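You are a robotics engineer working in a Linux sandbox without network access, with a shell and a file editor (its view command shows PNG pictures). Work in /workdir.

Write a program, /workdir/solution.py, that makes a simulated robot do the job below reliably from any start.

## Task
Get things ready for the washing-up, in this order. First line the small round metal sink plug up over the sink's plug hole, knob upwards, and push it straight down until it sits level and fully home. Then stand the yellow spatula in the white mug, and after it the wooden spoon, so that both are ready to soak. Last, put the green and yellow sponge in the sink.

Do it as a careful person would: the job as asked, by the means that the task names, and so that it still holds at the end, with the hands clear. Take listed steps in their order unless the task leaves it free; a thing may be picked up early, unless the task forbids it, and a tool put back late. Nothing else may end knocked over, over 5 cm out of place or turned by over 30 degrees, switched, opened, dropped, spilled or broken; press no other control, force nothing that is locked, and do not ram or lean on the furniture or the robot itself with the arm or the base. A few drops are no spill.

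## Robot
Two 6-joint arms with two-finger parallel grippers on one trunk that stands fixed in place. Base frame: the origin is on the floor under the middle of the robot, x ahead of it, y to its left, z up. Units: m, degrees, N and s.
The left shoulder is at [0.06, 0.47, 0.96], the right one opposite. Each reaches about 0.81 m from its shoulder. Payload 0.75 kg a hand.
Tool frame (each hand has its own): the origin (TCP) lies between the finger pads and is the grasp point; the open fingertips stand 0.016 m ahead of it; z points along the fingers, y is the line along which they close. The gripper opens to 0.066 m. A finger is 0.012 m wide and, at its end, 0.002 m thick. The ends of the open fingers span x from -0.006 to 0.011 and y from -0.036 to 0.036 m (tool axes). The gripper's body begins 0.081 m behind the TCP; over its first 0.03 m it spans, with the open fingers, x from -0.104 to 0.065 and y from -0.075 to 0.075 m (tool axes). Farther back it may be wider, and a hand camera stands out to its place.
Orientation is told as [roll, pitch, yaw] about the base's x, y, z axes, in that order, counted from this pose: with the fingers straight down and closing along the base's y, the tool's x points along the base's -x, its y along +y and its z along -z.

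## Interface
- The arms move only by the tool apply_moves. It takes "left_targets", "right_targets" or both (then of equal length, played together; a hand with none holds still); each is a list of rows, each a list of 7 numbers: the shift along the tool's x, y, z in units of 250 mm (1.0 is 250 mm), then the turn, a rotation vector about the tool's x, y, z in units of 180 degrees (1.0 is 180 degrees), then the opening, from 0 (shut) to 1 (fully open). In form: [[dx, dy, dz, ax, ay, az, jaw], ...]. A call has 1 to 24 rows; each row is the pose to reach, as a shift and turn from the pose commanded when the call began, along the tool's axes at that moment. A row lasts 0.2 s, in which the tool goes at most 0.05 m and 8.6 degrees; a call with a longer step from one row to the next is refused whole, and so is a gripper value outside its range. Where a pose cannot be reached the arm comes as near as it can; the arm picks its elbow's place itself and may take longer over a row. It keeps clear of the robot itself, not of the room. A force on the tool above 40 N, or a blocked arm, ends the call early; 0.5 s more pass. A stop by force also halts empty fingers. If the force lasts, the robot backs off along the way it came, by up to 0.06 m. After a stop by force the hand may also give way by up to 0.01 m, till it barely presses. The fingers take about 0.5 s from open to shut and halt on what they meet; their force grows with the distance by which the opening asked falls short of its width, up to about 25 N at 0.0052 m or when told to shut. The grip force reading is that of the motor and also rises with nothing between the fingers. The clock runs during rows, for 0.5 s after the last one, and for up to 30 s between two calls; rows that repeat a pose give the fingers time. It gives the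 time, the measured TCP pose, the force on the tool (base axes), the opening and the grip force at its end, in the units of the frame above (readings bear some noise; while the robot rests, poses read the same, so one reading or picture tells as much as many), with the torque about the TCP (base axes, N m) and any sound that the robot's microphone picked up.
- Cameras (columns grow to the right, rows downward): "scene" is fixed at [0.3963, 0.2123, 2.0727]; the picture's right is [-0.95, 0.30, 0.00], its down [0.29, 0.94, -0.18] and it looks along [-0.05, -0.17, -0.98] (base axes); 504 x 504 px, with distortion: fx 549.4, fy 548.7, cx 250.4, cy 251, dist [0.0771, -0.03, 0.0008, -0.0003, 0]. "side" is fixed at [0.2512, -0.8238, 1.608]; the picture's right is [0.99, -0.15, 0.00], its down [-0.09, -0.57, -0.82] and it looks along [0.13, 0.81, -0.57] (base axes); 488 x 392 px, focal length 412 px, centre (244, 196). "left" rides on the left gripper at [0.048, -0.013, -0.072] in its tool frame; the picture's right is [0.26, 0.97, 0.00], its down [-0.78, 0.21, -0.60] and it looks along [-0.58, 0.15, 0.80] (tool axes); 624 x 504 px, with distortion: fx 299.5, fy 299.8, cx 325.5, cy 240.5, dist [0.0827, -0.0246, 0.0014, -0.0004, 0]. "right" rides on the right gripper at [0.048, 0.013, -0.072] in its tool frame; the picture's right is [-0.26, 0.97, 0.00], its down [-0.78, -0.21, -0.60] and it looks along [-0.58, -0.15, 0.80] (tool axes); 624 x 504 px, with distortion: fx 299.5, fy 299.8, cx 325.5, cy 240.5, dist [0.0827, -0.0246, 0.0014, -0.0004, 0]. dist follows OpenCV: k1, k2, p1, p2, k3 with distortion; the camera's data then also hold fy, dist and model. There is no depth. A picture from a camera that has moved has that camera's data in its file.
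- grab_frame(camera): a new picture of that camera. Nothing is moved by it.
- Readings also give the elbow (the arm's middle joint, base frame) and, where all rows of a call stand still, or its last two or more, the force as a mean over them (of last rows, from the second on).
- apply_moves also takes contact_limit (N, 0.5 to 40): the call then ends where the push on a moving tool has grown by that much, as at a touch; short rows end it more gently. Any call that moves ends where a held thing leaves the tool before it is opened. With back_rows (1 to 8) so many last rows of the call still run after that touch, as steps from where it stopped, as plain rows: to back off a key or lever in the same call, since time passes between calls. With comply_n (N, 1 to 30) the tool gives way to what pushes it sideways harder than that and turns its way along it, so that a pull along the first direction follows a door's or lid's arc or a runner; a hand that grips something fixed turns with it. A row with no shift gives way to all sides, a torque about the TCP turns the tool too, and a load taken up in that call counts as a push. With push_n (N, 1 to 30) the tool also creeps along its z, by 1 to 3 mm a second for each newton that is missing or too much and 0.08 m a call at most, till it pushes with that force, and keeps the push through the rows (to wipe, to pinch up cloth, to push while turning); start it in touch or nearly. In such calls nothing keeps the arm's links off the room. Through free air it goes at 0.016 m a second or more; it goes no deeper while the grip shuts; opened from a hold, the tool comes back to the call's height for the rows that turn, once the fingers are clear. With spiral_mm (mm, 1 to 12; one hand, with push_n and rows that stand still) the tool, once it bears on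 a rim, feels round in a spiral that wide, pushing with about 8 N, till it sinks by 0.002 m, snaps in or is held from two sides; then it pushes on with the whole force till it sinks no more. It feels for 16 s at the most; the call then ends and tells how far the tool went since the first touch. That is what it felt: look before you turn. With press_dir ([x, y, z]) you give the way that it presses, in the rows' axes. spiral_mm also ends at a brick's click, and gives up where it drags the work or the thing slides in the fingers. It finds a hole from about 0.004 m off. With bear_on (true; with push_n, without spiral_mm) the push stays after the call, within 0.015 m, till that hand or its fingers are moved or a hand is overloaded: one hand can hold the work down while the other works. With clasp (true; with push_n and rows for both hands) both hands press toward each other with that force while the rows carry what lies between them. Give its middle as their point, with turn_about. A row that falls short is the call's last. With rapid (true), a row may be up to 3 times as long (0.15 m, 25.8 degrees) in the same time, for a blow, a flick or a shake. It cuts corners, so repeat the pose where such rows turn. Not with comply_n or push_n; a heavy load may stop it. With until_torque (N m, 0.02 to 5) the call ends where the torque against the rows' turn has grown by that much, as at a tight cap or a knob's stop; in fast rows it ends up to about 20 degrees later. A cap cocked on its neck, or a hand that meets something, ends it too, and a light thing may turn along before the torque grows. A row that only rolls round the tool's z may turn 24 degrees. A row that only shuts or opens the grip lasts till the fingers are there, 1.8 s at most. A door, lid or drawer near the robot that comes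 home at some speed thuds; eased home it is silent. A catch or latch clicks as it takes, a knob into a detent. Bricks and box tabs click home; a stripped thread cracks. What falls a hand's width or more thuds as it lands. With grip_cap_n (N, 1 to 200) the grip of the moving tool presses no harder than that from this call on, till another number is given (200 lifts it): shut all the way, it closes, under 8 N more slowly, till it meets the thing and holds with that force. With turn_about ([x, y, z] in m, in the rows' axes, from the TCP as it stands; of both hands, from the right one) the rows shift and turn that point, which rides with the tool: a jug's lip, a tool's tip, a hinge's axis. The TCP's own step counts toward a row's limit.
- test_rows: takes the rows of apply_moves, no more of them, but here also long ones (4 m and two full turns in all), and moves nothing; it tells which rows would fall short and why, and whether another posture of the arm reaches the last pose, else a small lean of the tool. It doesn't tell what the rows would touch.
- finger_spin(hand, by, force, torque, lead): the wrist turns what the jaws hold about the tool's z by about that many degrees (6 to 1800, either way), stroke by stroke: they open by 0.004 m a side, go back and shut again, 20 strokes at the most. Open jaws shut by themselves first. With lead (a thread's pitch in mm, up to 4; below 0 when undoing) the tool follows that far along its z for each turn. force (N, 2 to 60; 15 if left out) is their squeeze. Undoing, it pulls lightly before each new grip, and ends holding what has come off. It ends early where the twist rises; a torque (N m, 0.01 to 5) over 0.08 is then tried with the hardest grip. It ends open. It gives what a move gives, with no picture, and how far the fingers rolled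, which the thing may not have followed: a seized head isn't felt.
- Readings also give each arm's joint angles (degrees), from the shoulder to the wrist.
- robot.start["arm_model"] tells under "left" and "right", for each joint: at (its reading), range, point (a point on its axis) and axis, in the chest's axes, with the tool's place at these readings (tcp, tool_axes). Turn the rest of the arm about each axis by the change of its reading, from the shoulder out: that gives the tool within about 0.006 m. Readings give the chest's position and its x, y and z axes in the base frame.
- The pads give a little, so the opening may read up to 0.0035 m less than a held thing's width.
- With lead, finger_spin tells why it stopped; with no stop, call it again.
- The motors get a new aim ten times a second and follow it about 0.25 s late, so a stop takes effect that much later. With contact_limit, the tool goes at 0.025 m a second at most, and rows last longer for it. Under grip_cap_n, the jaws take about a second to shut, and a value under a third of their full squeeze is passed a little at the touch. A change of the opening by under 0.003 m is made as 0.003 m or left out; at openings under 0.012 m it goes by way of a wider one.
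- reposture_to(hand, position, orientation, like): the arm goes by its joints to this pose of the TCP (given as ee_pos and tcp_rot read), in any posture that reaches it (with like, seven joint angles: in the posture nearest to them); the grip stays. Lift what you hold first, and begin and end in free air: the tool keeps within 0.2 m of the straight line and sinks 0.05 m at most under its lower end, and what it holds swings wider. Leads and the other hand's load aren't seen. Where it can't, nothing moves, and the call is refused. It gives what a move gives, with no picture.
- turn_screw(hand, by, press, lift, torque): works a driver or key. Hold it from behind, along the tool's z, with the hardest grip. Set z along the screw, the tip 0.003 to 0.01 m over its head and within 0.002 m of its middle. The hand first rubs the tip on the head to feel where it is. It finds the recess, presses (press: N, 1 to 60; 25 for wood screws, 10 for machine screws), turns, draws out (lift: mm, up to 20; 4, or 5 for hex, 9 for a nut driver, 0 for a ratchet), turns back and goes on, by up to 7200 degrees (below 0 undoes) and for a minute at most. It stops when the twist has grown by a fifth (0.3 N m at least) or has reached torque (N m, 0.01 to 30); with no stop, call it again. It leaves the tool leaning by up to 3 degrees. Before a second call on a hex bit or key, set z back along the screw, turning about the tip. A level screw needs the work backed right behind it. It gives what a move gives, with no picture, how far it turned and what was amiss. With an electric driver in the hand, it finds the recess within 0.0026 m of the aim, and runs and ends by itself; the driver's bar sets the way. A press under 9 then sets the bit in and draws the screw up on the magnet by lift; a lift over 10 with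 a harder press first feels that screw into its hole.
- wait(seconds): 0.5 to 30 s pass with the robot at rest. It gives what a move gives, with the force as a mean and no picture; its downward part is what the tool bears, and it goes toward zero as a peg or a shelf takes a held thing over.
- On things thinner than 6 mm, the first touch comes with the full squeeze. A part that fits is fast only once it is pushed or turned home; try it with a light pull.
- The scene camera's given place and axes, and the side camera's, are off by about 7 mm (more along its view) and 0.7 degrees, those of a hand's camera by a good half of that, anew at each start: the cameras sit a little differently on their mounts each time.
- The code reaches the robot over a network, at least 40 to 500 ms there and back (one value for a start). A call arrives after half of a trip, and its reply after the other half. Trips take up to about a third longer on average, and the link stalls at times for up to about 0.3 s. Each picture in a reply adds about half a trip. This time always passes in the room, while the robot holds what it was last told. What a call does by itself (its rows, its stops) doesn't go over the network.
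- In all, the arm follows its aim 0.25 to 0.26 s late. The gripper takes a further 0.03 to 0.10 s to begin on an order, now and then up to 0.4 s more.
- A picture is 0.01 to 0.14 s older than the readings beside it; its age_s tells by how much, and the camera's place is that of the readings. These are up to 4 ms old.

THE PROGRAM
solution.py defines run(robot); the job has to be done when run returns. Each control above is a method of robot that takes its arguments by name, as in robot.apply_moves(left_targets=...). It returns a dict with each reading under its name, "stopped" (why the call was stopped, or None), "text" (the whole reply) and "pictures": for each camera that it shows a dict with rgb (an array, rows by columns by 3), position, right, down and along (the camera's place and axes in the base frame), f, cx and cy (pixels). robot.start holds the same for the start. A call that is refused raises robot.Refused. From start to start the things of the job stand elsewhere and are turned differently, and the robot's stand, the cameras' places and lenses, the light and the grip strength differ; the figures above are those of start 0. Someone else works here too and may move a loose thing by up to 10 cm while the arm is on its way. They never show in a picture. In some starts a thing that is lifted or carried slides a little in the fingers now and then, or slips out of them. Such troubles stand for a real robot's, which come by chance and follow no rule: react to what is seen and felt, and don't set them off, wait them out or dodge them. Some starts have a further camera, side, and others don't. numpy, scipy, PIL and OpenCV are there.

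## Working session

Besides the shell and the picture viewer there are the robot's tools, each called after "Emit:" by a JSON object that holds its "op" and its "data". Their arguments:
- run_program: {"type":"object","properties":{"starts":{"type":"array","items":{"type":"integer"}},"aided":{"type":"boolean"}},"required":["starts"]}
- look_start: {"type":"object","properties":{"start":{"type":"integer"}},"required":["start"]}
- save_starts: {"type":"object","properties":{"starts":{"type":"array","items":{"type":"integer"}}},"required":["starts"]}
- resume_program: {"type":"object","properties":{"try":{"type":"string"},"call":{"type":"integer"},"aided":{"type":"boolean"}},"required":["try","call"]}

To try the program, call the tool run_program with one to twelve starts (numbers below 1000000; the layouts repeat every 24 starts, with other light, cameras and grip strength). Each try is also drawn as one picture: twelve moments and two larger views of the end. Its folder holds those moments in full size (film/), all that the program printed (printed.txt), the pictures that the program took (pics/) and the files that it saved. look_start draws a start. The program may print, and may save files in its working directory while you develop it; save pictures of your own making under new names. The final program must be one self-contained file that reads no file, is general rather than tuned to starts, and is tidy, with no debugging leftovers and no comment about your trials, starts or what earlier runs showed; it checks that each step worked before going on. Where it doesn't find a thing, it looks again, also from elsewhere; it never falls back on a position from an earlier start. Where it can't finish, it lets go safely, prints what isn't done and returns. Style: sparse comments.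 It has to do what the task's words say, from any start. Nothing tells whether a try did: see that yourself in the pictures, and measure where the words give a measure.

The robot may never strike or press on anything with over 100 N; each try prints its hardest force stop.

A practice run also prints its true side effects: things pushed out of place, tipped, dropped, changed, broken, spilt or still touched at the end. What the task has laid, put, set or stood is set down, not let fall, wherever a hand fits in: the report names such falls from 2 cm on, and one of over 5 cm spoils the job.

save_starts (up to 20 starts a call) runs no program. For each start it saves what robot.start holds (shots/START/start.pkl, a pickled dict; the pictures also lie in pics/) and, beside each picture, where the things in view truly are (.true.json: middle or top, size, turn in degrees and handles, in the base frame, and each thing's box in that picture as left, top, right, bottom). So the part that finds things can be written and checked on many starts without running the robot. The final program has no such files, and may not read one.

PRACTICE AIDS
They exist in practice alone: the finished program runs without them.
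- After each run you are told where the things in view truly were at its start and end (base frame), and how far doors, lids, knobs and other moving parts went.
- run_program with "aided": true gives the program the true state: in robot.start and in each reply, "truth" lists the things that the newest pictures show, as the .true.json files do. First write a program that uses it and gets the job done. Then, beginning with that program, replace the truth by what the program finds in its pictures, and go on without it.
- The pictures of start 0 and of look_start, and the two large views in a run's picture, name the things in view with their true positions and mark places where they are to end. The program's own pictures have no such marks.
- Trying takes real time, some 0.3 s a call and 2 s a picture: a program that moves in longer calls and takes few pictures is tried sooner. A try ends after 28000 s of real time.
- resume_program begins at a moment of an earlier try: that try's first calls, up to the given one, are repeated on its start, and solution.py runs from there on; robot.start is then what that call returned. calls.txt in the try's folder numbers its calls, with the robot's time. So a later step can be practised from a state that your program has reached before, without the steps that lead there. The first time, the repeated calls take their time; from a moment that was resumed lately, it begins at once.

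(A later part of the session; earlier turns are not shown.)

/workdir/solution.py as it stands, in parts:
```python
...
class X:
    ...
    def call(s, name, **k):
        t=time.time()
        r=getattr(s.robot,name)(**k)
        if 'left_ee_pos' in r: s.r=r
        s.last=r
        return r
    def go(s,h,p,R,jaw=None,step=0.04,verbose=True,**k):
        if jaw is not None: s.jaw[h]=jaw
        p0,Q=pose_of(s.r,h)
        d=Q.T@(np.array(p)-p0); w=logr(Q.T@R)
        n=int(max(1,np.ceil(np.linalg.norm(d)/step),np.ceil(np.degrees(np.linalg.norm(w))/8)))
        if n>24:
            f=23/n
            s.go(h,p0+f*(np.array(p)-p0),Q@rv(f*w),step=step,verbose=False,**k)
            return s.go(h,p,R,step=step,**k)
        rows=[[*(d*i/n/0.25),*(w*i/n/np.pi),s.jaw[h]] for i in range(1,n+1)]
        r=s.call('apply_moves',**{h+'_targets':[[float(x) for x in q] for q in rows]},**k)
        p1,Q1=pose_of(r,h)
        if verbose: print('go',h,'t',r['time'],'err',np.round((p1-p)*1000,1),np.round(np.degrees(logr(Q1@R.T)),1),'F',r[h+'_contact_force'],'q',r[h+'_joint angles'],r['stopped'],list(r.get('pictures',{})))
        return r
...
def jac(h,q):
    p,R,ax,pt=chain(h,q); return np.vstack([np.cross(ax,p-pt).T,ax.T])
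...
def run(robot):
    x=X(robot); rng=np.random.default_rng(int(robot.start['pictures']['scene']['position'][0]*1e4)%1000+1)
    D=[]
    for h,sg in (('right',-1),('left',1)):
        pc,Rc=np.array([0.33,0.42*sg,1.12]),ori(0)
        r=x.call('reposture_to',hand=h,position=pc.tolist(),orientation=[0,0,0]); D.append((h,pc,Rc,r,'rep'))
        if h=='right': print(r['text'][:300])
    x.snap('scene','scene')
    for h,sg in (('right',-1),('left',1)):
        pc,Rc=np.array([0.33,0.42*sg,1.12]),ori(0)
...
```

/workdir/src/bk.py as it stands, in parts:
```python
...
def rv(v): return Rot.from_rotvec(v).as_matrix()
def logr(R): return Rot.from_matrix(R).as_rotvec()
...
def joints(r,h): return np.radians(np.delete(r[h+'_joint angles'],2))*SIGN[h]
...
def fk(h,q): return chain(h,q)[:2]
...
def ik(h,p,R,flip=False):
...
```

```bash
cd /workdir; cat > src/a_core.py <<'E'
"""Plug the sink, stand the spatula and the spoon in the mug, put the sponge in the sink.

All places are kept in the frame of the scene camera's picture of the worktop. The hand cameras
are tied to it by the grain of the stone, and to the fingers by their outline.
"""
import cv2
import numpy as np
from scipy.optimize import least_squares
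from scipy.spatial.transform import Rotation

TOP = 0.910
FLOOR = 0.740
UP = np.array([0.0, 0.0, 1.0])
rad = np.radians
norm = np.linalg.norm


class Trouble(Exception):
    pass


# ---------------------------------------------------------------- geometry

def turn(v):
    return cv2.Rodrigues(np.asarray(v, float))[0]


def turn_of(R):
    return Rotation.from_matrix(R).as_rotvec()


def rz(a):
    c, s = np.cos(a), np.sin(a)
    return np.array([[c, -s, 0], [s, c, 0], [0, 0, 1]])


def ry(a):
    c, s = np.cos(a), np.sin(a)
    return np.array([[c, 0, s], [0, 1, 0], [-s, 0, c]])


def aim(yaw, tilt=0.0):
    """Tool axes with the fingers tilted from straight down toward the heading yaw."""
    return rz(yaw) @ ry(np.pi - tilt)


def heading(a):
    return np.array([np.cos(a), np.sin(a), 0.0])


def bearing(v):
    return np.arctan2(v[1], v[0])


def wrap(a):
    return (a + np.pi) % (2 * np.pi) - np.pi


def unit(v):
    return v / (norm(v, axis=-1, keepdims=True) + 1e-12)


def at(p, z):
    return np.array([p[0], p[1], z])


def sample(img, uv):
    uv = np.asarray(uv, np.float32)
    flat = uv.reshape(-1, 2)
    rows = np.pad(flat, ((0, -len(flat) % 512), (0, 0))).reshape(-1, 512, 2)
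    out = cv2.remap(img, rows, None, cv2.INTER_LINEAR, borderMode=cv2.BORDER_REPLICATE)
    return out.reshape((-1,) + img.shape[2:])[:len(flat)].reshape(uv.shape[:-1] + img.shape[2:])


def blur(img, sigma):
    return cv2.GaussianBlur(img.astype(np.float32), (0, 0), sigma)


# ---------------------------------------------------------------- cameras

class View:
    def __init__(self, pic):
        self.rgb = np.ascontiguousarray(pic["rgb"][..., :3])
        self.h, self.w = self.rgb.shape[:2]
        self.p = np.array(pic["position"], float)
        u, _, v = np.linalg.svd(np.array([pic["right"], pic["down"], pic["along"]], float).T)
        self.R = u @ v
        self.K = np.array([[pic["f"], 0, pic["cx"]], [0, pic.get("fy", pic["f"]), pic["cy"]], [0, 0, 1.0]])
        self.dist = np.array(pic.get("dist", np.zeros(5)), float)
        self.free = np.ones((self.h, self.w), np.float32)
        self.grey = blur(self.rgb.mean(2), 0.7)

    def project(self, P):
        Q = (np.asarray(P, float) - self.p) @ self.R
        z = np.maximum(Q[..., 2], 1e-4)
        x, y = Q[..., 0] / z, Q[..., 1] / z
        r2 = x * x + y * y
        shrink = np.sqrt(np.minimum(1, 2.6 / (r2 + 1e-12)))
        x, y, r2 = x * shrink, y * shrink, np.minimum(r2, 2.6)
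        k1, k2, p1, p2, k3 = self.dist
        g = 1 + r2 * (k1 + r2 * (k2 + r2 * k3))
        u = self.K[0, 0] * (x * g + 2 * p1 * x * y + p2 * (r2 + 2 * x * x)) + self.K[0, 2]
        v = self.K[1, 1] * (y * g + p1 * (r2 + 2 * y * y) + 2 * p2 * x * y) + self.K[1, 2]
        return np.stack([u, v], -1)

    def rays(self, uv):
        uv = np.asarray(uv, float).reshape(-1, 1, 2)
        n = cv2.undistortPointsIter(uv, self.K, self.dist, None, None, (3, 20, 1e-6)).reshape(-1, 2)
        return np.c_[n, np.ones(len(n))] @ self.R.T

    def sees(self, uv, margin=1):
        inside = ((uv[..., 0] >= margin) & (uv[..., 0] <= self.w - 1 - margin)
                  & (uv[..., 1] >= margin) & (uv[..., 1] <= self.h - 1 - margin))
        return inside & (sample(self.free, uv) > 0.9)

    def plan(self, grid, z, img=None):
        """The picture as seen from above on the level z, and where it is valid."""
        uv = self.project(grid.points(z)).astype(np.float32)
        size = uv.shape[1::-1]
        fine = cv2.resize(uv, (size[0] * 3, size[1] * 3))
        out = cv2.remap(self.rgb if img is None else img, fine, None, cv2.INTER_LINEAR,
                        borderMode=cv2.BORDER_REPLICATE)
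        return cv2.resize(out, size, interpolation=cv2.INTER_AREA), self.sees(uv)


class Grid:
    def __init__(self, low, high, step):
        self.low, self.step = np.array(low[:2], float), step
        self.shape = tuple(int(n) for n in np.ceil((np.array(high[:2]) - self.low) / step))

    def points(self, z):
        i, j = np.indices(self.shape)
        return np.stack([self.low[0] + i * self.step, self.low[1] + j * self.step, np.full(self.shape, z)], -1)

    def place(self, ij):
        return self.low + np.asarray(ij) * self.step


def edge_points(img, uv, normal, reach, least, sign=1):
    """The strongest step of img along each normal; sign 0 takes steps of either sense."""
    s = np.arange(-reach - 1.5, reach + 1.6, 0.5)
    line = sample(img, uv[:, None] + normal[:, None] * s[None, :, None])
    d = line[:, 2:] - line[:, :-2]
    d = d * sign if sign else np.abs(d)
    s = s[1:-1]
    k = (d * (1 - 0.3 * (s / (reach + 1)) ** 2))[:, 2:-2].argmax(1) + 2
    i = np.arange(len(k))
    w = np.maximum(np.stack([d[i, k + j] for j in range(-2, 3)], 1), 0) ** 2
    off = s[k] + (w * np.arange(-2, 3) * 0.5).sum(1) / (w.sum(1) + 1e-9)
    return uv + normal * off[:, None], d[i, k] > least


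def normals(view, P, T):
    uv = view.project(P)
    t = unit(view.project(P + 1e-4 * T) - uv)
    return uv, np.stack([-t[..., 1], t[..., 0]], -1)


def grain(img):
    g = np.log(img.astype(np.float32) + 12)
    return blur(g, 0.7) - blur(g, 3.5)


def grain_matches(view, scene, grid, reach):
    """Pairs of worktop points: where the hand camera puts a patch, and where the scene camera does."""
    ref = grain(scene.plan(grid, TOP)[0])
    img, ok = view.plan(grid, TOP)
    img, h = grain(img), 8
    ok &= norm(grid.points(TOP) - view.p, axis=-1) < 3.2 * (view.p[2] - TOP)
    ok = cv2.erode(ok.astype(np.uint8), np.ones((2 * h + 1, 2 * h + 1), np.uint8)) > 0
    ok &= cv2.blur(np.abs(img).mean(2), (2 * h + 1, 2 * h + 1)) > 0.04
    m = h + reach
    ok[:m], ok[-m - 1:], ok[:, :m], ok[:, -m - 1:] = False, False, False, False
    stride = int(np.clip(np.sqrt(ok.sum() / 260), 4, 12))
    pairs = []
    for i, j in np.argwhere(ok[::stride, ::stride]) * stride:
        c = cv2.matchTemplate(ref[i - m:i + m + 1, j - m:j + m + 1], img[i - h:i + h + 1, j - h:j + h + 1],
                              cv2.TM_CCOEFF_NORMED)
        _, best, _, (b, a) = cv2.minMaxLoc(c)
        if best < 0.5 or min(a, b) < 1 or max(a, b) >= 2 * reach:
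            continue
        da = 0.5 * (c[a - 1, b] - c[a + 1, b]) / min(c[a - 1, b] + c[a + 1, b] - 2 * best, -1e-6)
        db = 0.5 * (c[a, b - 1] - c[a, b + 1]) / min(c[a, b - 1] + c[a, b + 1] - 2 * best, -1e-6)
        pairs.append([grid.place((i, j)), grid.place((i + a + da - reach, j + b + db - reach))])
    return np.array(pairs).reshape(-1, 2, 2), stride


def register(view, scene, tcp, cov):
    """Shift and turn (about tcp) that put the view in the scene's frame, and what is known of it."""
    p0, R0 = view.p, view.R
    middle = p0 + 0.1 * R0[:, 2]
    grid = Grid(middle - 0.27, middle + 0.27, 0.002)
    prior = np.linalg.cholesky(np.linalg.inv(cov)).T
    x = np.zeros(6)
    wide = 26 if np.sqrt(cov.diagonal()[:2].max()) > 0.006 else 10
    for reach, tol in ((wide, 3.5), (5, 2.0), (3, 1.3)):
        pairs, stride = grain_matches(view, scene, grid, reach)
        keep = None
        if len(pairs) >= 14:
            keep = cv2.estimateAffine2D(pairs[:, 0] * 1000, pairs[:, 1] * 1000, ransacReprojThreshold=tol)[1]
        if keep is None or keep.sum() < max(14, 0.12 * len(pairs)):
            view.p, view.R = p0, R0
            return None
        pairs = pairs[keep.ravel() > 0]
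        rays = (np.c_[pairs[:, 0], np.full(len(pairs), TOP)] - view.p) @ view.R @ R0.T
        sigma = 0.0004 * max(1.0, 12 / stride)

        def misfit(x):
            E = turn(x[3:])
            p, d = tcp + x[:3] + E @ (p0 - tcp), rays @ E.T
            e = (p + d * ((TOP - p[2]) / d[:, 2:]))[:, :2] - pairs[:, 1]
            return np.r_[e.ravel() / sigma, prior @ x]

        fit = least_squares(misfit, x, loss="soft_l1", x_scale=0.001)
        x = fit.x
        view.p, view.R = tcp + x[:3] + turn(x[3:]) @ (p0 - tcp), turn(x[3:]) @ R0
    if norm(prior @ x) > 9 or np.median(np.abs(fit.fun[:-6])) * sigma > 0.0006:
        view.p, view.R = p0, R0
        return None
    J = fit.jac[:-6]
    info = J.T @ J + np.diag([1 / 0.05 ** 2] * 3 + [1 / 0.2 ** 2] * 3)
    return x + np.linalg.solve(info, prior.T @ prior @ x), np.linalg.inv(info)


# Outline of an open finger in the tool's axes: back edge, end, front edge.
FINGER = np.array([[[0.0155, 0.0508, -0.020], [0.0083, 0.0350, 0.016]],
                   [[0.0083, 0.0331, 0.016], [-0.0015, 0.0330, 0.016]],
                   [[-0.0015, 0.0330, 0.016], [-0.0255, 0.0397, -0.050]]])


def fit_mount(view):
    """Corrects a view that is given in the tool's axes by the outline of the open fingers."""
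    P, T = [], []
    for side in (1, -1):
        for (a, b), t in zip(FINGER * [1, side, 1], (np.linspace(0.1, 0.9, 14), np.linspace(0.3, 0.8, 5),
                                                     np.linspace(0.1, 0.9, 14))):
            P += list(a + (b - a) * t[:, None])
            T += [unit(b - a) * side] * len(t)
    P, T = np.array(P), np.array(T)
    p0, R0 = view.p, view.R
    n = normals(view, P, T)[1]
    dark = blur(view.grey < 50, 3)
    span = np.arange(-13.5, 13.6, 1.5) / 1000
    shifts = np.stack(np.meshgrid(span, span, span), -1).reshape(-1, 3)
    uv = view.project(P - shifts[:, None])
    x = np.r_[shifts[(sample(dark, uv - 5 * n) - sample(dark, uv + 5 * n)).mean(1).argmax()], 0, 0, 0]

    def outline(x):
        view.p, view.R = p0 + x[:3], turn(x[3:]) @ R0
        return normals(view, P, T)

    for reach in (12, 6, 3):
        uv, n = outline(x)
        e, ok = edge_points(view.grey, uv, n, reach, 5)
        ok &= view.sees(uv, reach) & (sample(view.grey, e - 4 * n) < 65)

        def misfit(x):
            uv, n = outline(x)
            return np.r_[((e - uv) * n).sum(1)[ok] / 0.3, x[:3] / 0.004, x[3:] / 0.005]

        fit = least_squares(misfit, x, loss="cauchy", f_scale=reach / 2, x_scale=0.001)
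        x = fit.x
    outline(x)
    return (np.abs(fit.fun[:-6]) < 2.5).sum() >= 0.65 * len(P)


def finger_mask(view, width):
    """1 where the fingers don't hide the room; the view is given in the tool's axes."""
    free = np.ones((view.h, view.w), np.float32)
    shape = np.array([[0.0083, 0.033, 0.016], [0.0083, 0.035, 0.016], [-0.0015, 0.033, 0.016],
                      [0.0155, 0.051, -0.020], [0.024, 0.068, -0.045], [0.022, 0.036, -0.05],
                      [-0.0255, 0.0397, -0.05], [-0.036, 0.042, -0.08], [-0.03, 0.07, -0.08]])
    shape[:, 1] += (width - 0.066) / 2
    for side in (1, -1):
        S = shape * [1, side, 1]
        for a in S:
            for b in S:
                t = np.linspace(0, 1, 6)[:, None]
                uv = view.project(np.r_[a + (b - a) * t, [S.mean(0)]])
                cv2.fillConvexPoly(free, cv2.convexHull(np.round(uv).astype(np.int32)), 0)
    return cv2.erode(free, np.ones((7, 7), np.uint8))


# ---------------------------------------------------------------- arms

UPPER, FORE, HAND, BEND = 0.3059, 0.300, 0.200, rad(11.3)
LOW = rad([-170, -100, 30, -168, -100, -168])
HIGH = rad([170, 67, 170, 168, 121, 168])
SAG = rad([0, -0.9, -0.35, 0, 0.05, 0])
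STICK = rad([0.22, 0.75, 0.55, 0.28, 0.3, 0.3])


class Arm:
    """One arm. Joint angles are those read, mirrored on the left; poses are true ones."""

    def __init__(self, robot, hand, shared):
        self.robot, self.hand, self.shared = robot, hand, shared
        self.side = 1 if hand == "left" else -1
        self.sign = np.array([-1, 1, 1, -1, 1, -1.0]) if hand == "left" else np.ones(6)
        self.shoulder = np.array(robot.start["arm_model"][hand]["point"][1]) + robot.start["chest position"]
        self.lag = SAG.copy()
        self.jaw = 1.0
        self.mount = None
        self.mounted = False
        self.fixes = []
        self.weights = None

    def read(self, name):
        return self.shared["reading"][f"{self.hand}_{name}"]

    @property
    def q(self):
        return rad(np.delete(self.read("joint angles"), 2)) * self.sign

    def chain(self, q):
        A = rz(q[0])
        elbow = self.shoulder + A @ ry(q[1] + BEND)[:, 2] * UPPER
        B = A @ ry(q[1] + q[2])
        wrist = elbow + B[:, 2] * FORE
        C = B @ rz(q[3])
        R = C @ ry(q[4]) @ rz(q[5])
        axes = np.array([UP, A[:, 1], A[:, 1], B[:, 2], C[:, 1], R[:, 2]])
        return wrist + R[:, 2] * HAND, R, axes, np.array([self.shoulder, self.shoulder, elbow, wrist, wrist, wrist])

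    def inverse(self, p, R):
        w = p - HAND * R[:, 2] - self.shoulder
        e = np.arccos(np.clip((w @ w - UPPER ** 2 - FORE ** 2) / (2 * UPPER * FORE), -1, 1))
        a = np.arctan2(norm(w[:2]), w[2]) - np.arctan2(FORE * np.sin(e), UPPER + FORE * np.cos(e))
        M = (rz(bearing(w)) @ ry(a + e)).T @ R
        return np.array([bearing(w), a - BEND, e + BEND, np.arctan2(M[1, 2], M[0, 2]),
                         np.arccos(np.clip(M[2, 2], -1, 1)), np.arctan2(M[2, 1], -M[2, 0])])

    # The error of the read pose: offsets of the joints and of the scene's frame, and a smooth rest.
    def causes(self, q):
        p, _, axes, points = self.chain(q)
        A = np.zeros((6, 14))
        A[:3, :6], A[3:, :6] = np.cross(axes, p - points).T, axes.T
        A[:3, 6:9] = np.eye(3)
        x, y, z = p - [0.4, 0, TOP]
        A[:, 9] = -y, x, 0, 0, 0, 1
        A[:3, 10] = x, y, z
        A[:2, 11], A[:2, 12] = (x, -y), (y, x)
        A[:, 13] = A[:, 1] * norm((p - self.shoulder)[:2])
        return A * np.r_[rad([1.1, 0.7, 0.7, 2.5, 2.2, 2.2]), 0.014, 0.014, 0.003, 0.012, 0.01, 0.003, 0.003, 0.01]

    @staticmethod
    def kinship(qa, Aa, qb, Ab):
        near = np.exp(-0.5 * np.sum(((qa - qb) / [0.7, 0.7, 0.7, 0.7, 0.7, 1.5]) ** 2))
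        return Aa @ Ab.T + near * np.diag([0.001 ** 2] * 3 + [0.005 ** 2] * 3)

    def learn(self, q, error, cov):
        self.fixes = self.fixes[-24:] + [(q, self.causes(q), error, cov)]
        K = np.block([[self.kinship(*a[:2], *b[:2]) for b in self.fixes] for a in self.fixes])
        for i, fix in enumerate(self.fixes):
            K[6 * i:6 * i + 6, 6 * i:6 * i + 6] += fix[3] + np.diag([0.0005 ** 2] * 3 + [0.002 ** 2] * 3)
        self.gain = np.linalg.inv(K)
        self.weights = self.gain @ np.concatenate([fix[2] for fix in self.fixes])

    def error(self, q, with_cov=False):
        A = self.causes(q)
        cov = self.kinship(q, A, q, A) + np.diag([0.001 ** 2] * 3 + [0.004 ** 2] * 3)
        mean = np.zeros(6)
        if self.fixes:
            k = np.hstack([self.kinship(q, A, *fix[:2]) for fix in self.fixes])
            mean, cov = k @ self.weights, cov - k @ self.gain @ k.T
        return (mean, cov) if with_cov else mean

    def pose(self, q=None):
        q = self.q if q is None else q
        p, R = self.chain(q)[:2]
        e = self.error(q)
        return p + e[:3], turn(e[3:]) @ R

    def solve(self, p, R):
        q = self.inverse(p, R)
        for _ in range(2):
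            e = self.error(q)
            q = self.inverse(p - e[:3], turn(-e[3:]) @ R)
        return q

    @staticmethod
    def spare(q):
        return min((q - LOW).min(), (HIGH - q).min())

    def call(self, name, **args):
        reply = getattr(self.robot, name)(**args)
        if "left_ee_pos" in reply:
            self.shared["reading"] = reply
        return reply

    def follow(self, path, pace=1.0, **extra):
        """Runs through joint angles, leading each joint by its friction; gives the reason of a stop."""
        path = np.array([self.q] + list(path))
        aimed = path[0] + self.lag
        lags, mark = [self.lag], path[0].copy()
        for q in path[1:]:
            moved = np.abs(q - mark) > rad(0.07)
            way = np.sign(q - mark)
            held = (lags[-1] - SAG) * way
            lead = np.where(held > 0.4 * STICK, np.clip(held, 0, 1.4 * STICK), STICK)
            if len(path) > 4:
                lead = STICK
            lags.append(np.where(moved, SAG + way * lead, lags[-1]))
            mark = np.where(moved, q, mark)
        aims = path + np.array(lags)
        poses = [self.chain(q)[:2] for q in aims]
        cost = np.cumsum([0] + [max(norm(b[0] - a[0]) / 0.04, norm(turn_of(a[1].T @ b[1])) / rad(7),
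                                    np.abs(qb - qa).max() / rad(10), 1e-6)
                                for a, b, qa, qb in zip(poses, poses[1:], aims, aims[1:])]) / pace
        ease = np.array([0.0, 0.1, 0.4, 1.0])
        marks = np.r_[np.linspace(0, max(cost[-1] - 1, 0), int(np.ceil(max(cost[-1] - 1, 0))) + 1)[1:],
                      cost[-1] - min(cost[-1], 1) * ease[2::-1]]
        aims = np.stack([np.interp(marks, cost, column) for column in aims.T], 1)
        for part in np.array_split(aims, int(np.ceil(len(aims) / 24))):
            p0, R0 = self.chain(aimed)[:2]
            rows = [[*map(float, R0.T @ (p - p0) / 0.25), *map(float, turn_of(R0.T @ R) / np.pi), self.jaw]
                    for p, R in (self.chain(q)[:2] for q in part)]
            stop = self.call("apply_moves", **{self.hand + "_targets": rows}, **extra)["stopped"]
            if stop:
                self.lag = SAG.copy()
                return stop
            aimed = part[-1]
        self.lag = aimed - self.q
        return None

    def line(self, p, R, start=None):
        p0, R0 = start or self.pose()
        w = turn_of(R @ R0.T)
        n = int(max(1, norm(p - p0) / 0.015, norm(w) / rad(5)))
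        return [self.solve(p0 + (p - p0) * t, turn(w * t) @ R0) for t in np.arange(1, n + 1) / n]

    def arc(self, q, start=None):
        q0 = self.q if start is None else start
        n = int(max(1, np.abs(q - q0).max() / rad(4)))
        return [q0 + (q - q0) * t for t in np.arange(1, n + 1) / n]

    def go(self, p, R, pace=1.0, tol=None, **extra):
        stop = self.follow(self.line(p, R), pace, **extra)
        for _ in range(4 if tol else 0):
            p1, R1 = self.pose()
            if stop or (norm(p1 - p) < tol and norm(turn_of(R1 @ R.T)) < 8 * tol):
                break
            stop = self.follow([self.solve(p, R)], pace, **extra)
        return stop

    def grip(self, jaw, **extra):
        self.jaw = float(np.clip(jaw, 0, 1))
        self.call("apply_moves", **{self.hand + "_targets": [[0, 0, 0, 0, 0, 0, self.jaw]] * 2}, **extra)
        return self.read("width")

    def look(self, fix=True):
        """A picture of the hand's camera, placed in the scene's frame."""
        self.call("wait", seconds=0.5)
        view = View(self.robot.grab_frame(camera=self.hand)["pictures"][self.hand])
        q = self.q
        if not self.mounted:
            p, R = self.chain(q)[:2]
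            view.p, view.R = R.T @ (view.p - p), R.T @ view.R
            self.mount = view.p, view.R
            if self.read("width") > 0.0645 and fit_mount(view):
                self.mount, self.mounted = (view.p, view.R), True
        view.p, view.R = self.mount
        view.free = finger_mask(view, self.read("width"))
        p, R = self.pose(q)
        view.p, view.R, view.fixed = p + R @ self.mount[0], R @ self.mount[1], False
        if fix and self.mounted:
            found = register(view, self.shared["scene"], p, self.error(q, True)[1])
            if found:
                x, cov = found
                p0, R0 = self.chain(q)[:2]
                self.learn(q, np.r_[p + x[:3] - p0, turn_of(turn(x[3:]) @ R @ R0.T)], cov)
                view.fixed = True
        view.tool_R = view.R @ self.mount[1].T
        view.tool_p = view.p - view.tool_R @ self.mount[0]
        return view
E
cat > src/dev.py <<'E'

# ---- dev hooks
import pickle as _pk, os as _os, time as _time
np.set_printoptions(precision=4, suppress=True, linewidth=200)
_LOG=open('log.txt','w'); _VIEWS=[]
def log(*a): print(*a,file=_LOG,flush=True)
def keep(tag,v):
    d=dict(v.__dict__); d.pop('grey',None); d['free']=d['free'].astype(np.uint8); d['tag']=tag
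    for k in list(d):
        if k.startswith('_'): d.pop(k)
    _pk.dump(d,open(f'view_{len(_VIEWS):03d}.pkl','wb')); _VIEWS.append(tag); log('view',len(_VIEWS)-1,tag)
_look=Arm.look
def _look2(self,*a,**k):
    p0,R0=self.pose(); t=_time.process_time(); v=_look(self,*a,**k)
    keep(self.hand,v); log('  look',self.hand,'mounted',self.mounted,'fixed',v.fixed,'tcp',v.tool_p,'innov',np.round((v.tool_p-p0)*1000,1),np.round(np.degrees(turn_of(v.tool_R@R0.T)),2),'cpu %.2f'%(_time.process_time()-t)); return v
Arm.look=_look2
_follow=Arm.follow
def _follow2(self,path,*a,**k):
    path=list(path); s=_follow(self,path,*a,**k); p,R=self.chain(path[-1])[:2]; p1,R1=self.chain(self.q)[:2]
    log('  mv',self.hand[0],self.shared['reading']['time'],'n',len(path),'to',np.round(self.pose()[0],4),'err',np.round((p1-p)*1000,1),'%.1f'%np.degrees(norm(turn_of(R1@R.T))),'q',np.degrees(self.q).round().astype(int),'lag',np.degrees(self.lag).round(1),'F',self.read('contact_force'),'w',self.read('width'),s or '')
    return s
Arm.follow=_follow2
E
cat > src/exp3.py <<'E'
def run(robot):
    sh={'reading':robot.start}
    L,R=Arm(robot,'left',sh),Arm(robot,'right',sh)
    T={t['name']:np.array(t.get('centre',t.get('top'))) for t in robot.start['truth']}
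    for a in (L,R): a.follow(a.arc(a.solve(np.array([0.24,0.52*a.side,1.12]),aim(0))))
    sh['scene']=View(robot.grab_frame(camera='scene')['pictures']['scene']); keep('scene',sh['scene'])
    pl,ho,sp,so,mu,sg=[T[k] for k in ('plug','kitchen sink plug hole','spatula','wooden spoon','mug','sponge')]
    def vis(a,P,yaw,tilt,d,off=20):
        Rt=aim(rad(yaw),rad(tilt)); dirn=Rt@np.array([-np.sin(rad(off)),0,np.cos(rad(off))])
        p=P-d*dirn-Rt@np.array([0.048,0,-0.072]); q=a.solve(p,Rt); log('target',p,np.degrees(q).round(),a.spare(q))
        if a.spare(q)<0 or p[2]<0.945: return
        cur=a.pose()
        if cur[0][2]<1.05: a.go(at(cur[0],1.06),cur[1])
        a.follow(a.arc(a.solve(at(p,max(p[2],1.06)),Rt))); a.go(p,Rt,tol=0.002); return a.look()
    vis(R,pl,50,0,0.25); vis(R,pl,50,0,0.14); vis(R,pl,50,30,0.14); vis(R,pl,60,50,0.2,22); vis(R,pl,-30,0,0.14); vis(R,pl,120,30,0.14)
    vis(R,sg,20,0,0.2); vis(R,sg,60,30,0.2)
    vis(R,ho,25,10,0.4)
    vis(R,ho+[0.05,0,0.35],25,55,0.4,25); vis(R,ho+[0.05,0,0.35],60,55,0.35,25)
    vis(R,mu,60,40,0.35)
    R.go(np.array([0.3,-0.3,1.1]),aim(0))
    vis(L,sp,0,0,0.22); vis(L,sp,-60,35,0.25); vis(L,sp,-10,45,0.22); vis(L,so,-10,0,0.28); vis(L,so+[0,-0.1,0],-30,0,0.17); vis(L,so+[0,-0.08,0],-20,45,0.22); vis(L,mu,-30,0,0.3); vis(L,mu,-30,30,0.3)
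    # the other gripper
    L.follow(L.arc(L.solve(np.array([0.33,0.2,1.06]),aim(0))))
    R.follow(R.arc(R.solve(np.array([0.3,-0.02,1.1]),aim(rad(90),rad(62)))))
    for yaw in (0,-45,-90):
        L.follow(L.arc(L.solve(np.array([0.33,0.2,1.06]),aim(rad(yaw))))); a=L.look(); v=R.look(); v.other=(a.tool_p,a.tool_R); keep('gripper',v)
E
cat > mk.sh <<'E'
#!/bin/bash
cat "$@" > solution.py; python3 -m py_compile solution.py
E
chmod +x mk.sh; ./mk.sh src/a_core.py src/dev.py src/exp3.py
```

```text
(no output)
```

Emit:
{"op": "run_program", "data": {"starts": [8], "aided": true}}

```text
start 8: the program ran to its end; ended at 220 s after 159 calls; force stops 0; side effects: none; picture: runs/005_start8/film.png
truly, at the start (base frame, m): plug middle [0.321, -0.181, 0.923], turned -91.0 degrees; kitchen sink plug hole top [0.623, -0.261, 0.74], turned -90.0 degrees; spatula middle [0.4, 0.217, 0.913], turned -90.0 degrees; mug middle [0.485, 0.136, 0.957], turned -102.0 degrees; wooden spoon middle [0.33, 0.1, 0.918], turned -90.0 degrees; sponge middle [0.317, -0.344, 0.926]; sink bowl inside top [0.593, -0.261, 0.74], turned -90.0 degrees
truly, at the end (base frame, m): plug middle [0.321, -0.181, 0.923], turned -91.0 degrees; kitchen sink plug hole top [0.623, -0.261, 0.74], turned -90.0 degrees; spatula middle [0.4, 0.217, 0.913], turned -90.0 degrees; mug middle [0.485, 0.136, 0.957], turned -102.0 degrees; wooden spoon middle [0.33, 0.1, 0.918], turned -90.0 degrees; sponge middle [0.317, -0.344, 0.926]; sink bowl inside top [0.593, -0.261, 0.74], turned -90.0 degrees; kettle switch middle [0.573, 0.162, 0.948], turned to 0.0 degrees (shut 0.0, open 14.0); kettle middle [0.67, 0.186, 1.024], turned -90.0 degrees; kettle lid middle [0.671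, 0.214, 1.125], turned to -0.0 degrees (shut 0.0, open 82.0); kettle base middle [0.67, 0.218, 0.921], turned -90.0 degrees
truly, parts that move: kettle switch turns from 0 (shut) to 14 (open) degrees: 0 at the start, 0 to 0 on the way, 0 at the end; tap spout turns from 0 (shut) to 60 (open) degrees: 0 at the start, 0 to 0 on the way, 0 at the end; top kitchen unit drawer slides from 0 (shut) to 475 (open) mm: 0 at the start, 0 to 0 on the way, 0 at the end; tap lever turns from 0 (shut) to 40 (open) degrees: 0 at the start, 0 to 0 on the way, 0 at the end; kettle lid turns from 0 (shut) to 82 (open) degrees: -0 at the start, -0 to -0 on the way, -0 at the end; second kitchen unit drawer slides from 0 (shut) to 475 (open) mm: 0 at the start, 0 to 0 on the way, 0 at the end
```

```bash
cd /workdir; grep -E "look" runs/005_start8/log.txt | cut -c1-150; grep mv runs/005_start8/log.txt | sed -n '1,26p' | cut -c1-200
```

```text
  look right mounted True fixed True tcp [ 0.2903 -0.2142  1.0846] innov [-7.5 -5.  -0.2] [-1.49 -4.27 -0.26] cpu 0.74
  look right mounted True fixed True tcp [ 0.3229 -0.1801  0.9808] innov [ 1.7  0.5 -2.3] [ 0.05 -0.02  0.23] cpu 0.50
  look right mounted True fixed True tcp [ 0.3029 -0.2027  0.9721] innov [-0.8  0.4 -3.1] [ 1.03  1.51 -1.61] cpu 0.51
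  look right mounted True fixed True tcp [ 0.2696 -0.273   0.9776] innov [ 0.  -0.7  2.8] [-2.87 -0.09 -0.61] cpu 0.50
  look right mounted True fixed False tcp [ 0.3205 -0.18    0.9816] innov [-0.1 -0.1 -0.5] [ 0.  0. -0.] cpu 0.50
  look right mounted True fixed False tcp [ 0.3352 -0.2063  0.9721] innov [-0.4 -0.2 -0.5] [-0.05  0.09 -0.  ] cpu 0.53
  look right mounted True fixed True tcp [ 0.2995 -0.3493  1.0407] innov [ 2.3  0.7 -0.5] [ 0.06 -0.18  0.34] cpu 0.49
  look right mounted True fixed True tcp [ 0.2823 -0.4133  1.0128] innov [ 3.  -2.1 -4.1] [ 1.62 -0.52  2.33] cpu 0.57
  look right mounted True fixed True tcp [ 0.4984 -0.3145  1.0246] innov [2.5 4.  1.2] [-0.04 -0.11 -2.01] cpu 0.52
  look right mounted True fixed False tcp [ 0.3938 -0.3909  1.157 ] innov [ 0.5 -1.1  0.4] [ 0.04 -0.12 -0.17] cpu 0.05
  look right mounted True fixed False tcp [ 0.5437 -0.4821  1.1479] innov [-0.1  0.1 -0.6] [0.03 0.09 0.  ] cpu 0.07
  look right mounted True fixed True tcp [ 0.372  -0.0557  1.1008] innov [-1.4 -3.  -2.1] [-0.14 -0.58  0.27] cpu 0.53
  look left mounted True fixed True tcp [0.3645 0.2038 1.0419] innov [-11.1 -14.3   0.9] [-1.41 -1.6   0.43] cpu 0.73
  look left mounted True fixed True tcp [0.3377 0.323  1.0214] innov [-1.  -0.7 -0.1] [ 0.18  0.24 -0.64] cpu 0.46
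  look left mounted True fixed True tcp [0.288  0.2366 0.9853] innov [ 0.3 -1.9  0.4] [ 0.34 -0.23  0.07] cpu 0.52
  look left mounted True fixed True tcp [0.2874 0.109  1.1071] innov [1.  0.1 1.4] [-0.15  0.28  0.22] cpu 0.47
  look left mounted True fixed True tcp [0.3208 0.0034 0.9927] innov [-1.  -0.6  0. ] [0.01 0.21 0.32] cpu 0.51
  look left mounted True fixed True tcp [0.2222 0.0594 0.9922] innov [-0.6 -1.1  1.1] [ 0.04  0.08 -0.08] cpu 0.46
  look left mounted True fixed True tcp [0.3559 0.2126 1.106 ] innov [ 0.4  0.  -0.2] [-0.03  0.39 -0.02] cpu 0.47
  look left mounted True fixed True tcp [0.3343 0.1986 1.0559] innov [-0.1 -0.3 -1.3] [ 0.26 -0.02  0.03] cpu 0.44
  look right mounted True fixed True tcp [ 0.2978 -0.0183  1.092 ] innov [-0.8 -3.   0.6] [-0.28 -0.48 -0.82] cpu 0.41
  look left mounted True fixed True tcp [0.3347 0.2    1.0543] innov [-0.6 -1.2 -0.1] [0.1  0.07 0.01] cpu 0.44
  look right mounted True fixed True tcp [ 0.2965 -0.019   1.0919] innov [-1.  -1.7  0.5] [-0.32 -0.07 -0.27] cpu 0.41
  look left mounted True fixed True tcp [0.3349 0.2012 1.0545] innov [-0.2  0.3 -0.1] [ 0.03  0.24 -0.04] cpu 0.50
  look right mounted True fixed True tcp [ 0.2968 -0.0172  1.0898] innov [-0.5  0.9 -0.8] [-0.08 -0.08 -0.14] cpu 0.43
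  mv l 1.6 n 6 to [0.241  0.5203 1.1208] err [1.  0.3 0.8] 0.1 q [ 16 -31 107   0 104  15] lag [ 0.2 -1.9  0.5 -0.3 -0.3  0.4] F [8.4, 0.9, 9.7] w 0.066 
  mv r 4.4 n 16 to [ 0.2382 -0.5208  1.1219] err [-1.8 -0.8  1.9] 0.7 q [-16 -32 107   0 104 -15] lag [-0.3 -1.1  0.2  0.1 -0.2 -0.4] F [9.1, -0.5, 8.8] w 0.066 
  mv r 7.3 n 15 to [ 0.2957 -0.2083  1.085 ] err [-1.2  1.4 -0.9] 0.3 q [48 -1 87  0 94 -2] lag [ 0.1 -0.2 -1.  -0.  -0.1 -0. ] F [-7.7, -9.4, -6.4] w 0.066 
  mv r 8.5 n 1 to [ 0.2978 -0.2092  1.0848] err [ 0.9  0.5 -1.1] 0.3 q [48 -1 87  0 95 -2] lag [-0.1 -0.4 -1.  -0.5  0.4 -0.3] F [-8.4, -8.0, -8.9] w 0.066 
  mv r 11.9 n 2 to [ 0.3221 -0.1816  1.0609] err [ 1.  -0.7  0.8] 0.3 q [45  9 79  4 94 -4] lag [-0.1 -0.3 -1.   0.4 -0.1 -0.3] F [-10.2, -9.2, -7.4] w 0.066 
  mv r 13.4 n 5 to [ 0.3202 -0.1807  0.98  ] err [-0.9  0.2 -2.4] 0.8 q [46 10 92  4 80 -5] lag [ 0.2 -0.6  0.3  0.  -0.6  0.2] F [2.8, 0.9, 6.1] w 0.066 
  mv r 14.7 n 1 to [ 0.3204 -0.182   0.9764] err [-0.7 -1.1 -6.1] 0.7 q [46 10 92  4 79 -4] lag [ 0.1 -2.1 -0.3 -0.   0.   0.1] F [12.1, 11.6, 2.5] w 0.066 
  mv r 15.8 n 1 to [ 0.3219 -0.1819  0.98  ] err [ 0.9 -0.9 -2.5] 0.5 q [45 10 92  4 80 -5] lag [-0.  -2.4 -0.8  0.2  0.1 -0.2] F [-0.7, 1.1, -8.0] w 0.066 
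  mv r 17.0 n 1 to [ 0.3196 -0.1818  0.9778] err [-1.5 -0.9 -4.6] 0.6 q [46 10 92  4 80 -4] lag [ 0.2 -2.2 -0.4  0.1  0.   0.3] F [11.9, 11.4, 1.6] w 0.066 
  mv r 18.2 n 1 to [ 0.3212 -0.1806  0.9831] err [0.1 0.3 0.6] 0.2 q [46 10 92  4 80 -4] lag [ 0.1 -2.1 -0.6 -0.1  0.   0.3] F [-2.2, -2.0, -7.1] w 0.066 
  mv r 21.3 n 5 to [ 0.3227 -0.1803  1.0551] err [ 0.1 -0.1 -4.8] 0.8 q [46 10 78  4 95 -5] lag [ 0.1 -0.7 -1.1 -0.   0.3 -0.1] F [-8.6, -8.3, -8.4] w 0.066 
  mv r 23.3 n 9 to [ 0.3026 -0.2044  1.059 ] err [ 0.6 -0.6 -0.9] 0.7 q [ 43 -15 111   8  57  -8] lag [-0.  -2.1  0.6  0.2 -0.9  0.1] F [8.3, 9.4, 6.1] w 0.066 
  mv r 24.9 n 5 to [ 0.2998 -0.2039  0.9718] err [-2.1 -0.2 -2.8] 0.8 q [ 44 -12 125  10  39 -10] lag [ 0.  -0.3 -0.   0.3 -0.4  0.1] F [0.0, 0.5, 7.1] w 0.066 
  mv r 26.1 n 1 to [ 0.3037 -0.2031  0.9752] err [1.8 0.6 0.6] 0.5 q [ 43 -12 124  10  39 -10] lag [-0.  -1.8 -0.7 -0.1 -0.1  0.3] F [-0.5, 1.2, -8.4] w 0.066 
  mv r 29.4 n 5 to [ 0.3044 -0.2036  1.0598] err [ 1.2 -0.7 -0.2] 0.4 q [ 43 -16 111   8  56  -6] lag [ 0.  -1.7 -0.8  0.1  0.4 -0.2] F [2.0, -1.4, -8.8] w 0.066 
  mv r 31.4 n 12 to [ 0.2681 -0.2725  1.0613] err [-0.9 -1.2  1.2] 0.5 q [ 24 -37 135  42  46 -56] lag [-0.3 -1.2  0.2  0.9 -0.4 -0.6] F [8.7, 4.9, 5.1] w 0.066 
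  mv r 33.0 n 5 to [ 0.2695 -0.2724  0.9748] err [ 0.6 -1.1 -0.5] 0.4 q [ 24 -30 148  62  32 -80] lag [-0.1 -0.1  0.2  0.6 -0.1 -0.3] F [0.3, -0.6, 7.7] w 0.066 
  mv r 36.3 n 5 to [ 0.2684 -0.2735  1.0642] err [-1.  -0.3  4. ] 0.9 q [ 25 -38 135  40  46 -55] lag [-0.1 -1.1 -0.5  0.7  0.2 -0.3] F [1.2, -0.9, -8.1] w 0.066 
  mv r 40.7 n 32 to [ 0.3214 -0.1805  1.0594] err [ 0.3  0.5 -0.6] 0.3 q [46  9 79  4 94 76] lag [ 0.2 -0.5 -0.6 -0.3  0.1  0.2] F [-11.6, -11.9, -7.9] w 0.066 
  mv r 42.3 n 5 to [ 0.3205 -0.1799  0.9822] err [-0.6  1.1 -0.4] 0.8 q [46 10 92  4 80 75] lag [-0.1 -0.6  0.7 -0.1 -0.8 -0.1] F [1.0, 2.8, 6.7] w 0.066 
  mv r 45.6 n 5 to [ 0.3227 -0.1792  1.058 ] err [ 2.2  0.8 -1.9] 0.4 q [46  9 78  4 95 75] lag [-0.  -2.3 -0.4  0.1  0.2 -0.1] F [-0.2, -0.4, -9.2] w 0.066 
  mv r 51.8 n 42 to [ 0.3366 -0.2053  1.0564] err [ 0.8  1.4 -3.5] 0.6 q [ 27   6  88  34  90 -95] lag [-0.5 -2.3  0.5  0.6 -0.3 -0.4] F [14.7, 7.8, 4.8] w 0.066 
  mv r 53.4 n 5 to [ 0.3367 -0.2063  0.9727] err [ 0.8  0.4 -2. ] 0.6 q [  27    9  100   35   77 -103] lag [-0.4 -0.6  0.6  0.7 -0.3 -0.8] F [2.0, 0.4, 5.2] w 0.066 
  mv r 54.6 n 1 to [ 0.3359 -0.207   0.9705] err [ 0.1 -0.3 -4.2] 0.5 q [  27    9  101   35   76 -103] lag [-0.4 -2.1  0.3  0.7 -0.1 -0.3] F [12.3, 6.7, 1.3] w 0.066 
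  mv r 55.8 n 1 to [ 0.3381 -0.2068  0.9749] err [ 2.2 -0.1  0.3] 0.2 q [  27    9  100   35   77 -103] lag [-0.2 -2.3 -0.3  0.6  0.1  0. ] F [-1.2, -0.1, -9.2] w 0.066 
  mv r 56.9 n 1 to [ 0.3362 -0.2047  0.9749] err [0.3 1.9 0.3] 0.4 q [  27    9  100   35   77 -103] lag [-0.1 -2.3  0.8  0.6 -0.5 -0.5] F [13.9, 5.5, 0.9] w 0.066 
```

```bash
cd /workdir; cat > t7.py <<'E'
import sys,pickle; sys.path.insert(0,'src')
from bk import *
np.set_printoptions(precision=2,suppress=True,linewidth=200)
rows=[]
for s in (1,2,3,4):
  D=pickle.load(open(f'runs/004_start{s}/moves.pkl','rb'))
  for hi,hh in enumerate(('right','left')):
    prev=None
    for h,pc,Rc,r,tag in D:
        if h!=hh: continue
        q=joints(r,h); qc=ik(h,pc,Rc)
        if prev is not None and tag=='big':
            qb=ik(h,pc+0.1*(prev[0]-pc),Rc@rv(0.1*logr(Rc.T@prev[1])))
            rows.append((s*2+hi-2,np.degrees(qc-q),np.degrees(qc-qb),np.sin(q[1]+BEND),np.sin(q[1]+q[2]),-fk(h,q)[1][2,2],np.sin(q[1]+q[2]+q[4])))
        prev=(pc,Rc)
I=np.array([r[0] for r in rows]);E=np.array([r[1] for r in rows]);V=np.array([r[2] for r in rows]);G=np.array([r[3:] for r in rows])
for j in range(6):
    m=np.abs(V[:,j])>0.3; s=np.sign(V[:,j])
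    A=np.c_[G[:,0],G[:,1],G[:,3],s,s*G[:,0],V[:,j]]; c=np.linalg.lstsq(A[m],E[m,j],rcond=None)[0]; r=E[:,j]-A@c
    print(j,m.sum(),c,'res',r[m].std().round(2),'per arm fr',np.array([(r*s)[m&(I==k)].mean() for k in range(8)]),'bias',np.array([(r)[m&(I==k)].mean() for k in range(8)]))
E
python3 t7.py
cat > vw.py <<'E'
import sys,pickle,glob; sys.path.insert(0,'src')
from a_core import *
np.set_printoptions(precision=4,suppress=True,linewidth=200)
def load(f,cls=View):
    d=pickle.load(open(f,'rb')); v=cls.__new__(cls); v.__dict__.update(d); v.free=v.free.astype(np.float32); v.grey=blur(v.rgb.mean(2),0.7); return v
def views(run,cls=View): return [load(f,cls) for f in sorted(glob.glob(f'runs/{run}/view_*.pkl'))]
def sheet(ims,cols,out='v/a.png',scale=1,labels=None):
    ims=[cv2.resize(i,None,fx=scale,fy=scale,interpolation=cv2.INTER_AREA if scale<1 else cv2.INTER_CUBIC) if scale!=1 else i for i in ims]
    h=max(i.shape[0] for i in ims); w=max(i.shape[1] for i in ims); rows=(len(ims)+cols-1)//cols
    M=np.zeros((rows*h,cols*w,3),np.uint8)
    for k,i in enumerate(ims):
        r,c=divmod(k,cols); M[r*h:r*h+i.shape[0],c*w:c*w+i.shape[1]]=i
        if labels is not None: cv2.putText(M,str(labels[k]),(c*w+3,r*h+14),0,0.5,(0,255,255),1)
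    cv2.imwrite(out,M[...,::-1])
E
python3 - <<'E'
from vw import *
V=views('005_start8'); print([(i,v.tag) for i,v in enumerate(V)])
ix=[2,4,8,9,10,12,15,18,20,23,26,29]
def m(v):
    im=v.rgb.copy(); c,_=cv2.findContours((v.free<0.5).astype(np.uint8),cv2.RETR_LIST,cv2.CHAIN_APPROX_NONE); cv2.drawContours(im,c,-1,(255,0,0),1); return im
sheet([m(V[i]) for i in ix],4,labels=ix,scale=0.8)
E
```

```text
0 83 [-0.1   0.    0.    0.11  0.    0.06] res 0.17 per arm fr [-0.08  0.06 -0.07  0.03  0.01 -0.    0.07 -0.01] bias [ 0.09  0.02 -0.07 -0.05  0.05 -0.03 -0.07  0.05]
1 89 [-0.83 -0.89 -0.27  0.67  0.55  0.11] res 0.22 per arm fr [ 0.   -0.03  0.04 -0.14  0.07 -0.09  0.1   0.03] bias [ 0.05 -0.01 -0.04 -0.1  -0.01 -0.02  0.03  0.08]
2 85 [-0.06 -0.25 -0.07  0.34  0.17  0.12] res 0.28 per arm fr [ 0.03 -0.14 -0.08 -0.05  0.05 -0.01  0.13  0.06] bias [-0.04  0.05  0.16 -0.08 -0.    0.04 -0.02 -0.14]
3 81 [ 0.12  0.   -0.04  0.22 -0.05  0.04] res 0.2 per arm fr [-0.11  0.07  0.02  0.01  0.01  0.01  0.02 -0.02] bias [-0.18  0.02  0.06  0.17 -0.08  0.14 -0.14  0.04]
4 86 [ 0.08 -0.05 -0.14  0.13  0.15  0.09] res 0.23 per arm fr [ 0.1  -0.06 -0.11 -0.01 -0.02 -0.04  0.09  0.03] bias [ 0.04 -0.05 -0.12  0.08  0.03 -0.   -0.08  0.11]
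5 93 [ 0.02 -0.06  0.23  0.32 -0.08  0.01] res 0.2 per arm fr [-0.03  0.05 -0.02 -0.05  0.09 -0.01  0.03 -0.06] bias [ 0.12 -0.08 -0.06 -0.07  0.16 -0.09  0.01  0.  ]
[(0, 'scene'), (1, 'right'), (2, 'right'), (3, 'right'), (4, 'right'), (5, 'right'), (6, 'right'), (7, 'right'), (8, 'right'), (9, 'right'), (10, 'right'), (11, 'right'), (12, 'right'), (13, 'left'), (14, 'left'), (15, 'left'), (16, 'left'), (17, 'left'), (18, 'left'), (19, 'left'), (20, 'left'), (21, 'right'), (22, 'gripper'), (23, 'left'), (24, 'right'), (25, 'gripper'), (26, 'left'), (27, 'right'), (28, 'gripper')]Traceback (most recent call last):
  File "<stdin>", line 6, in <module>
IndexError: list index out of range
```

View /workdir/v/a.png

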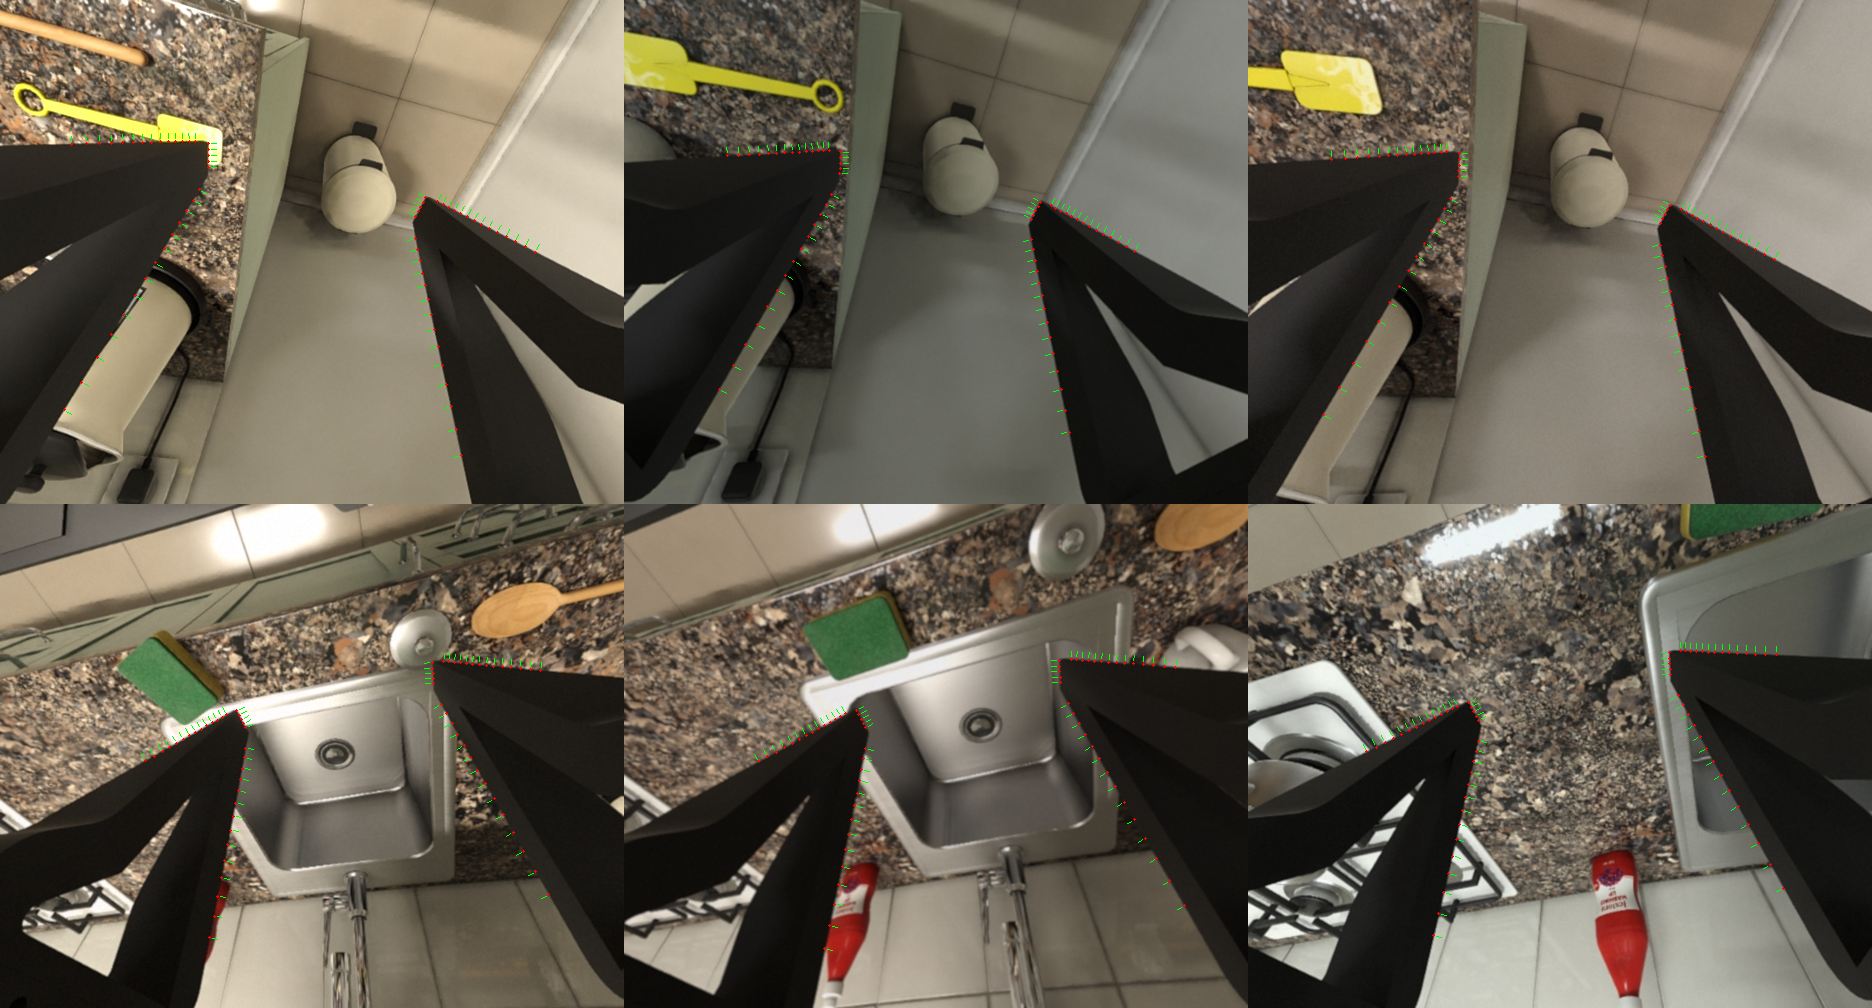

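```bash
cd /workdir; python3 - <<'E'
from vw import *
V=views('005_start8')
ix=[2,4,8,9,10,12,14,18,20,22,25,28]
def m(v):
    im=v.rgb.copy(); c,_=cv2.findContours((v.free<0.5).astype(np.uint8),cv2.RETR_LIST,cv2.CHAIN_APPROX_NONE); cv2.drawContours(im,c,-1,(255,0,0),1); return im
sheet([m(V[i]) for i in ix],4,labels=ix,scale=0.75)
E
```

```text
(no output)
```

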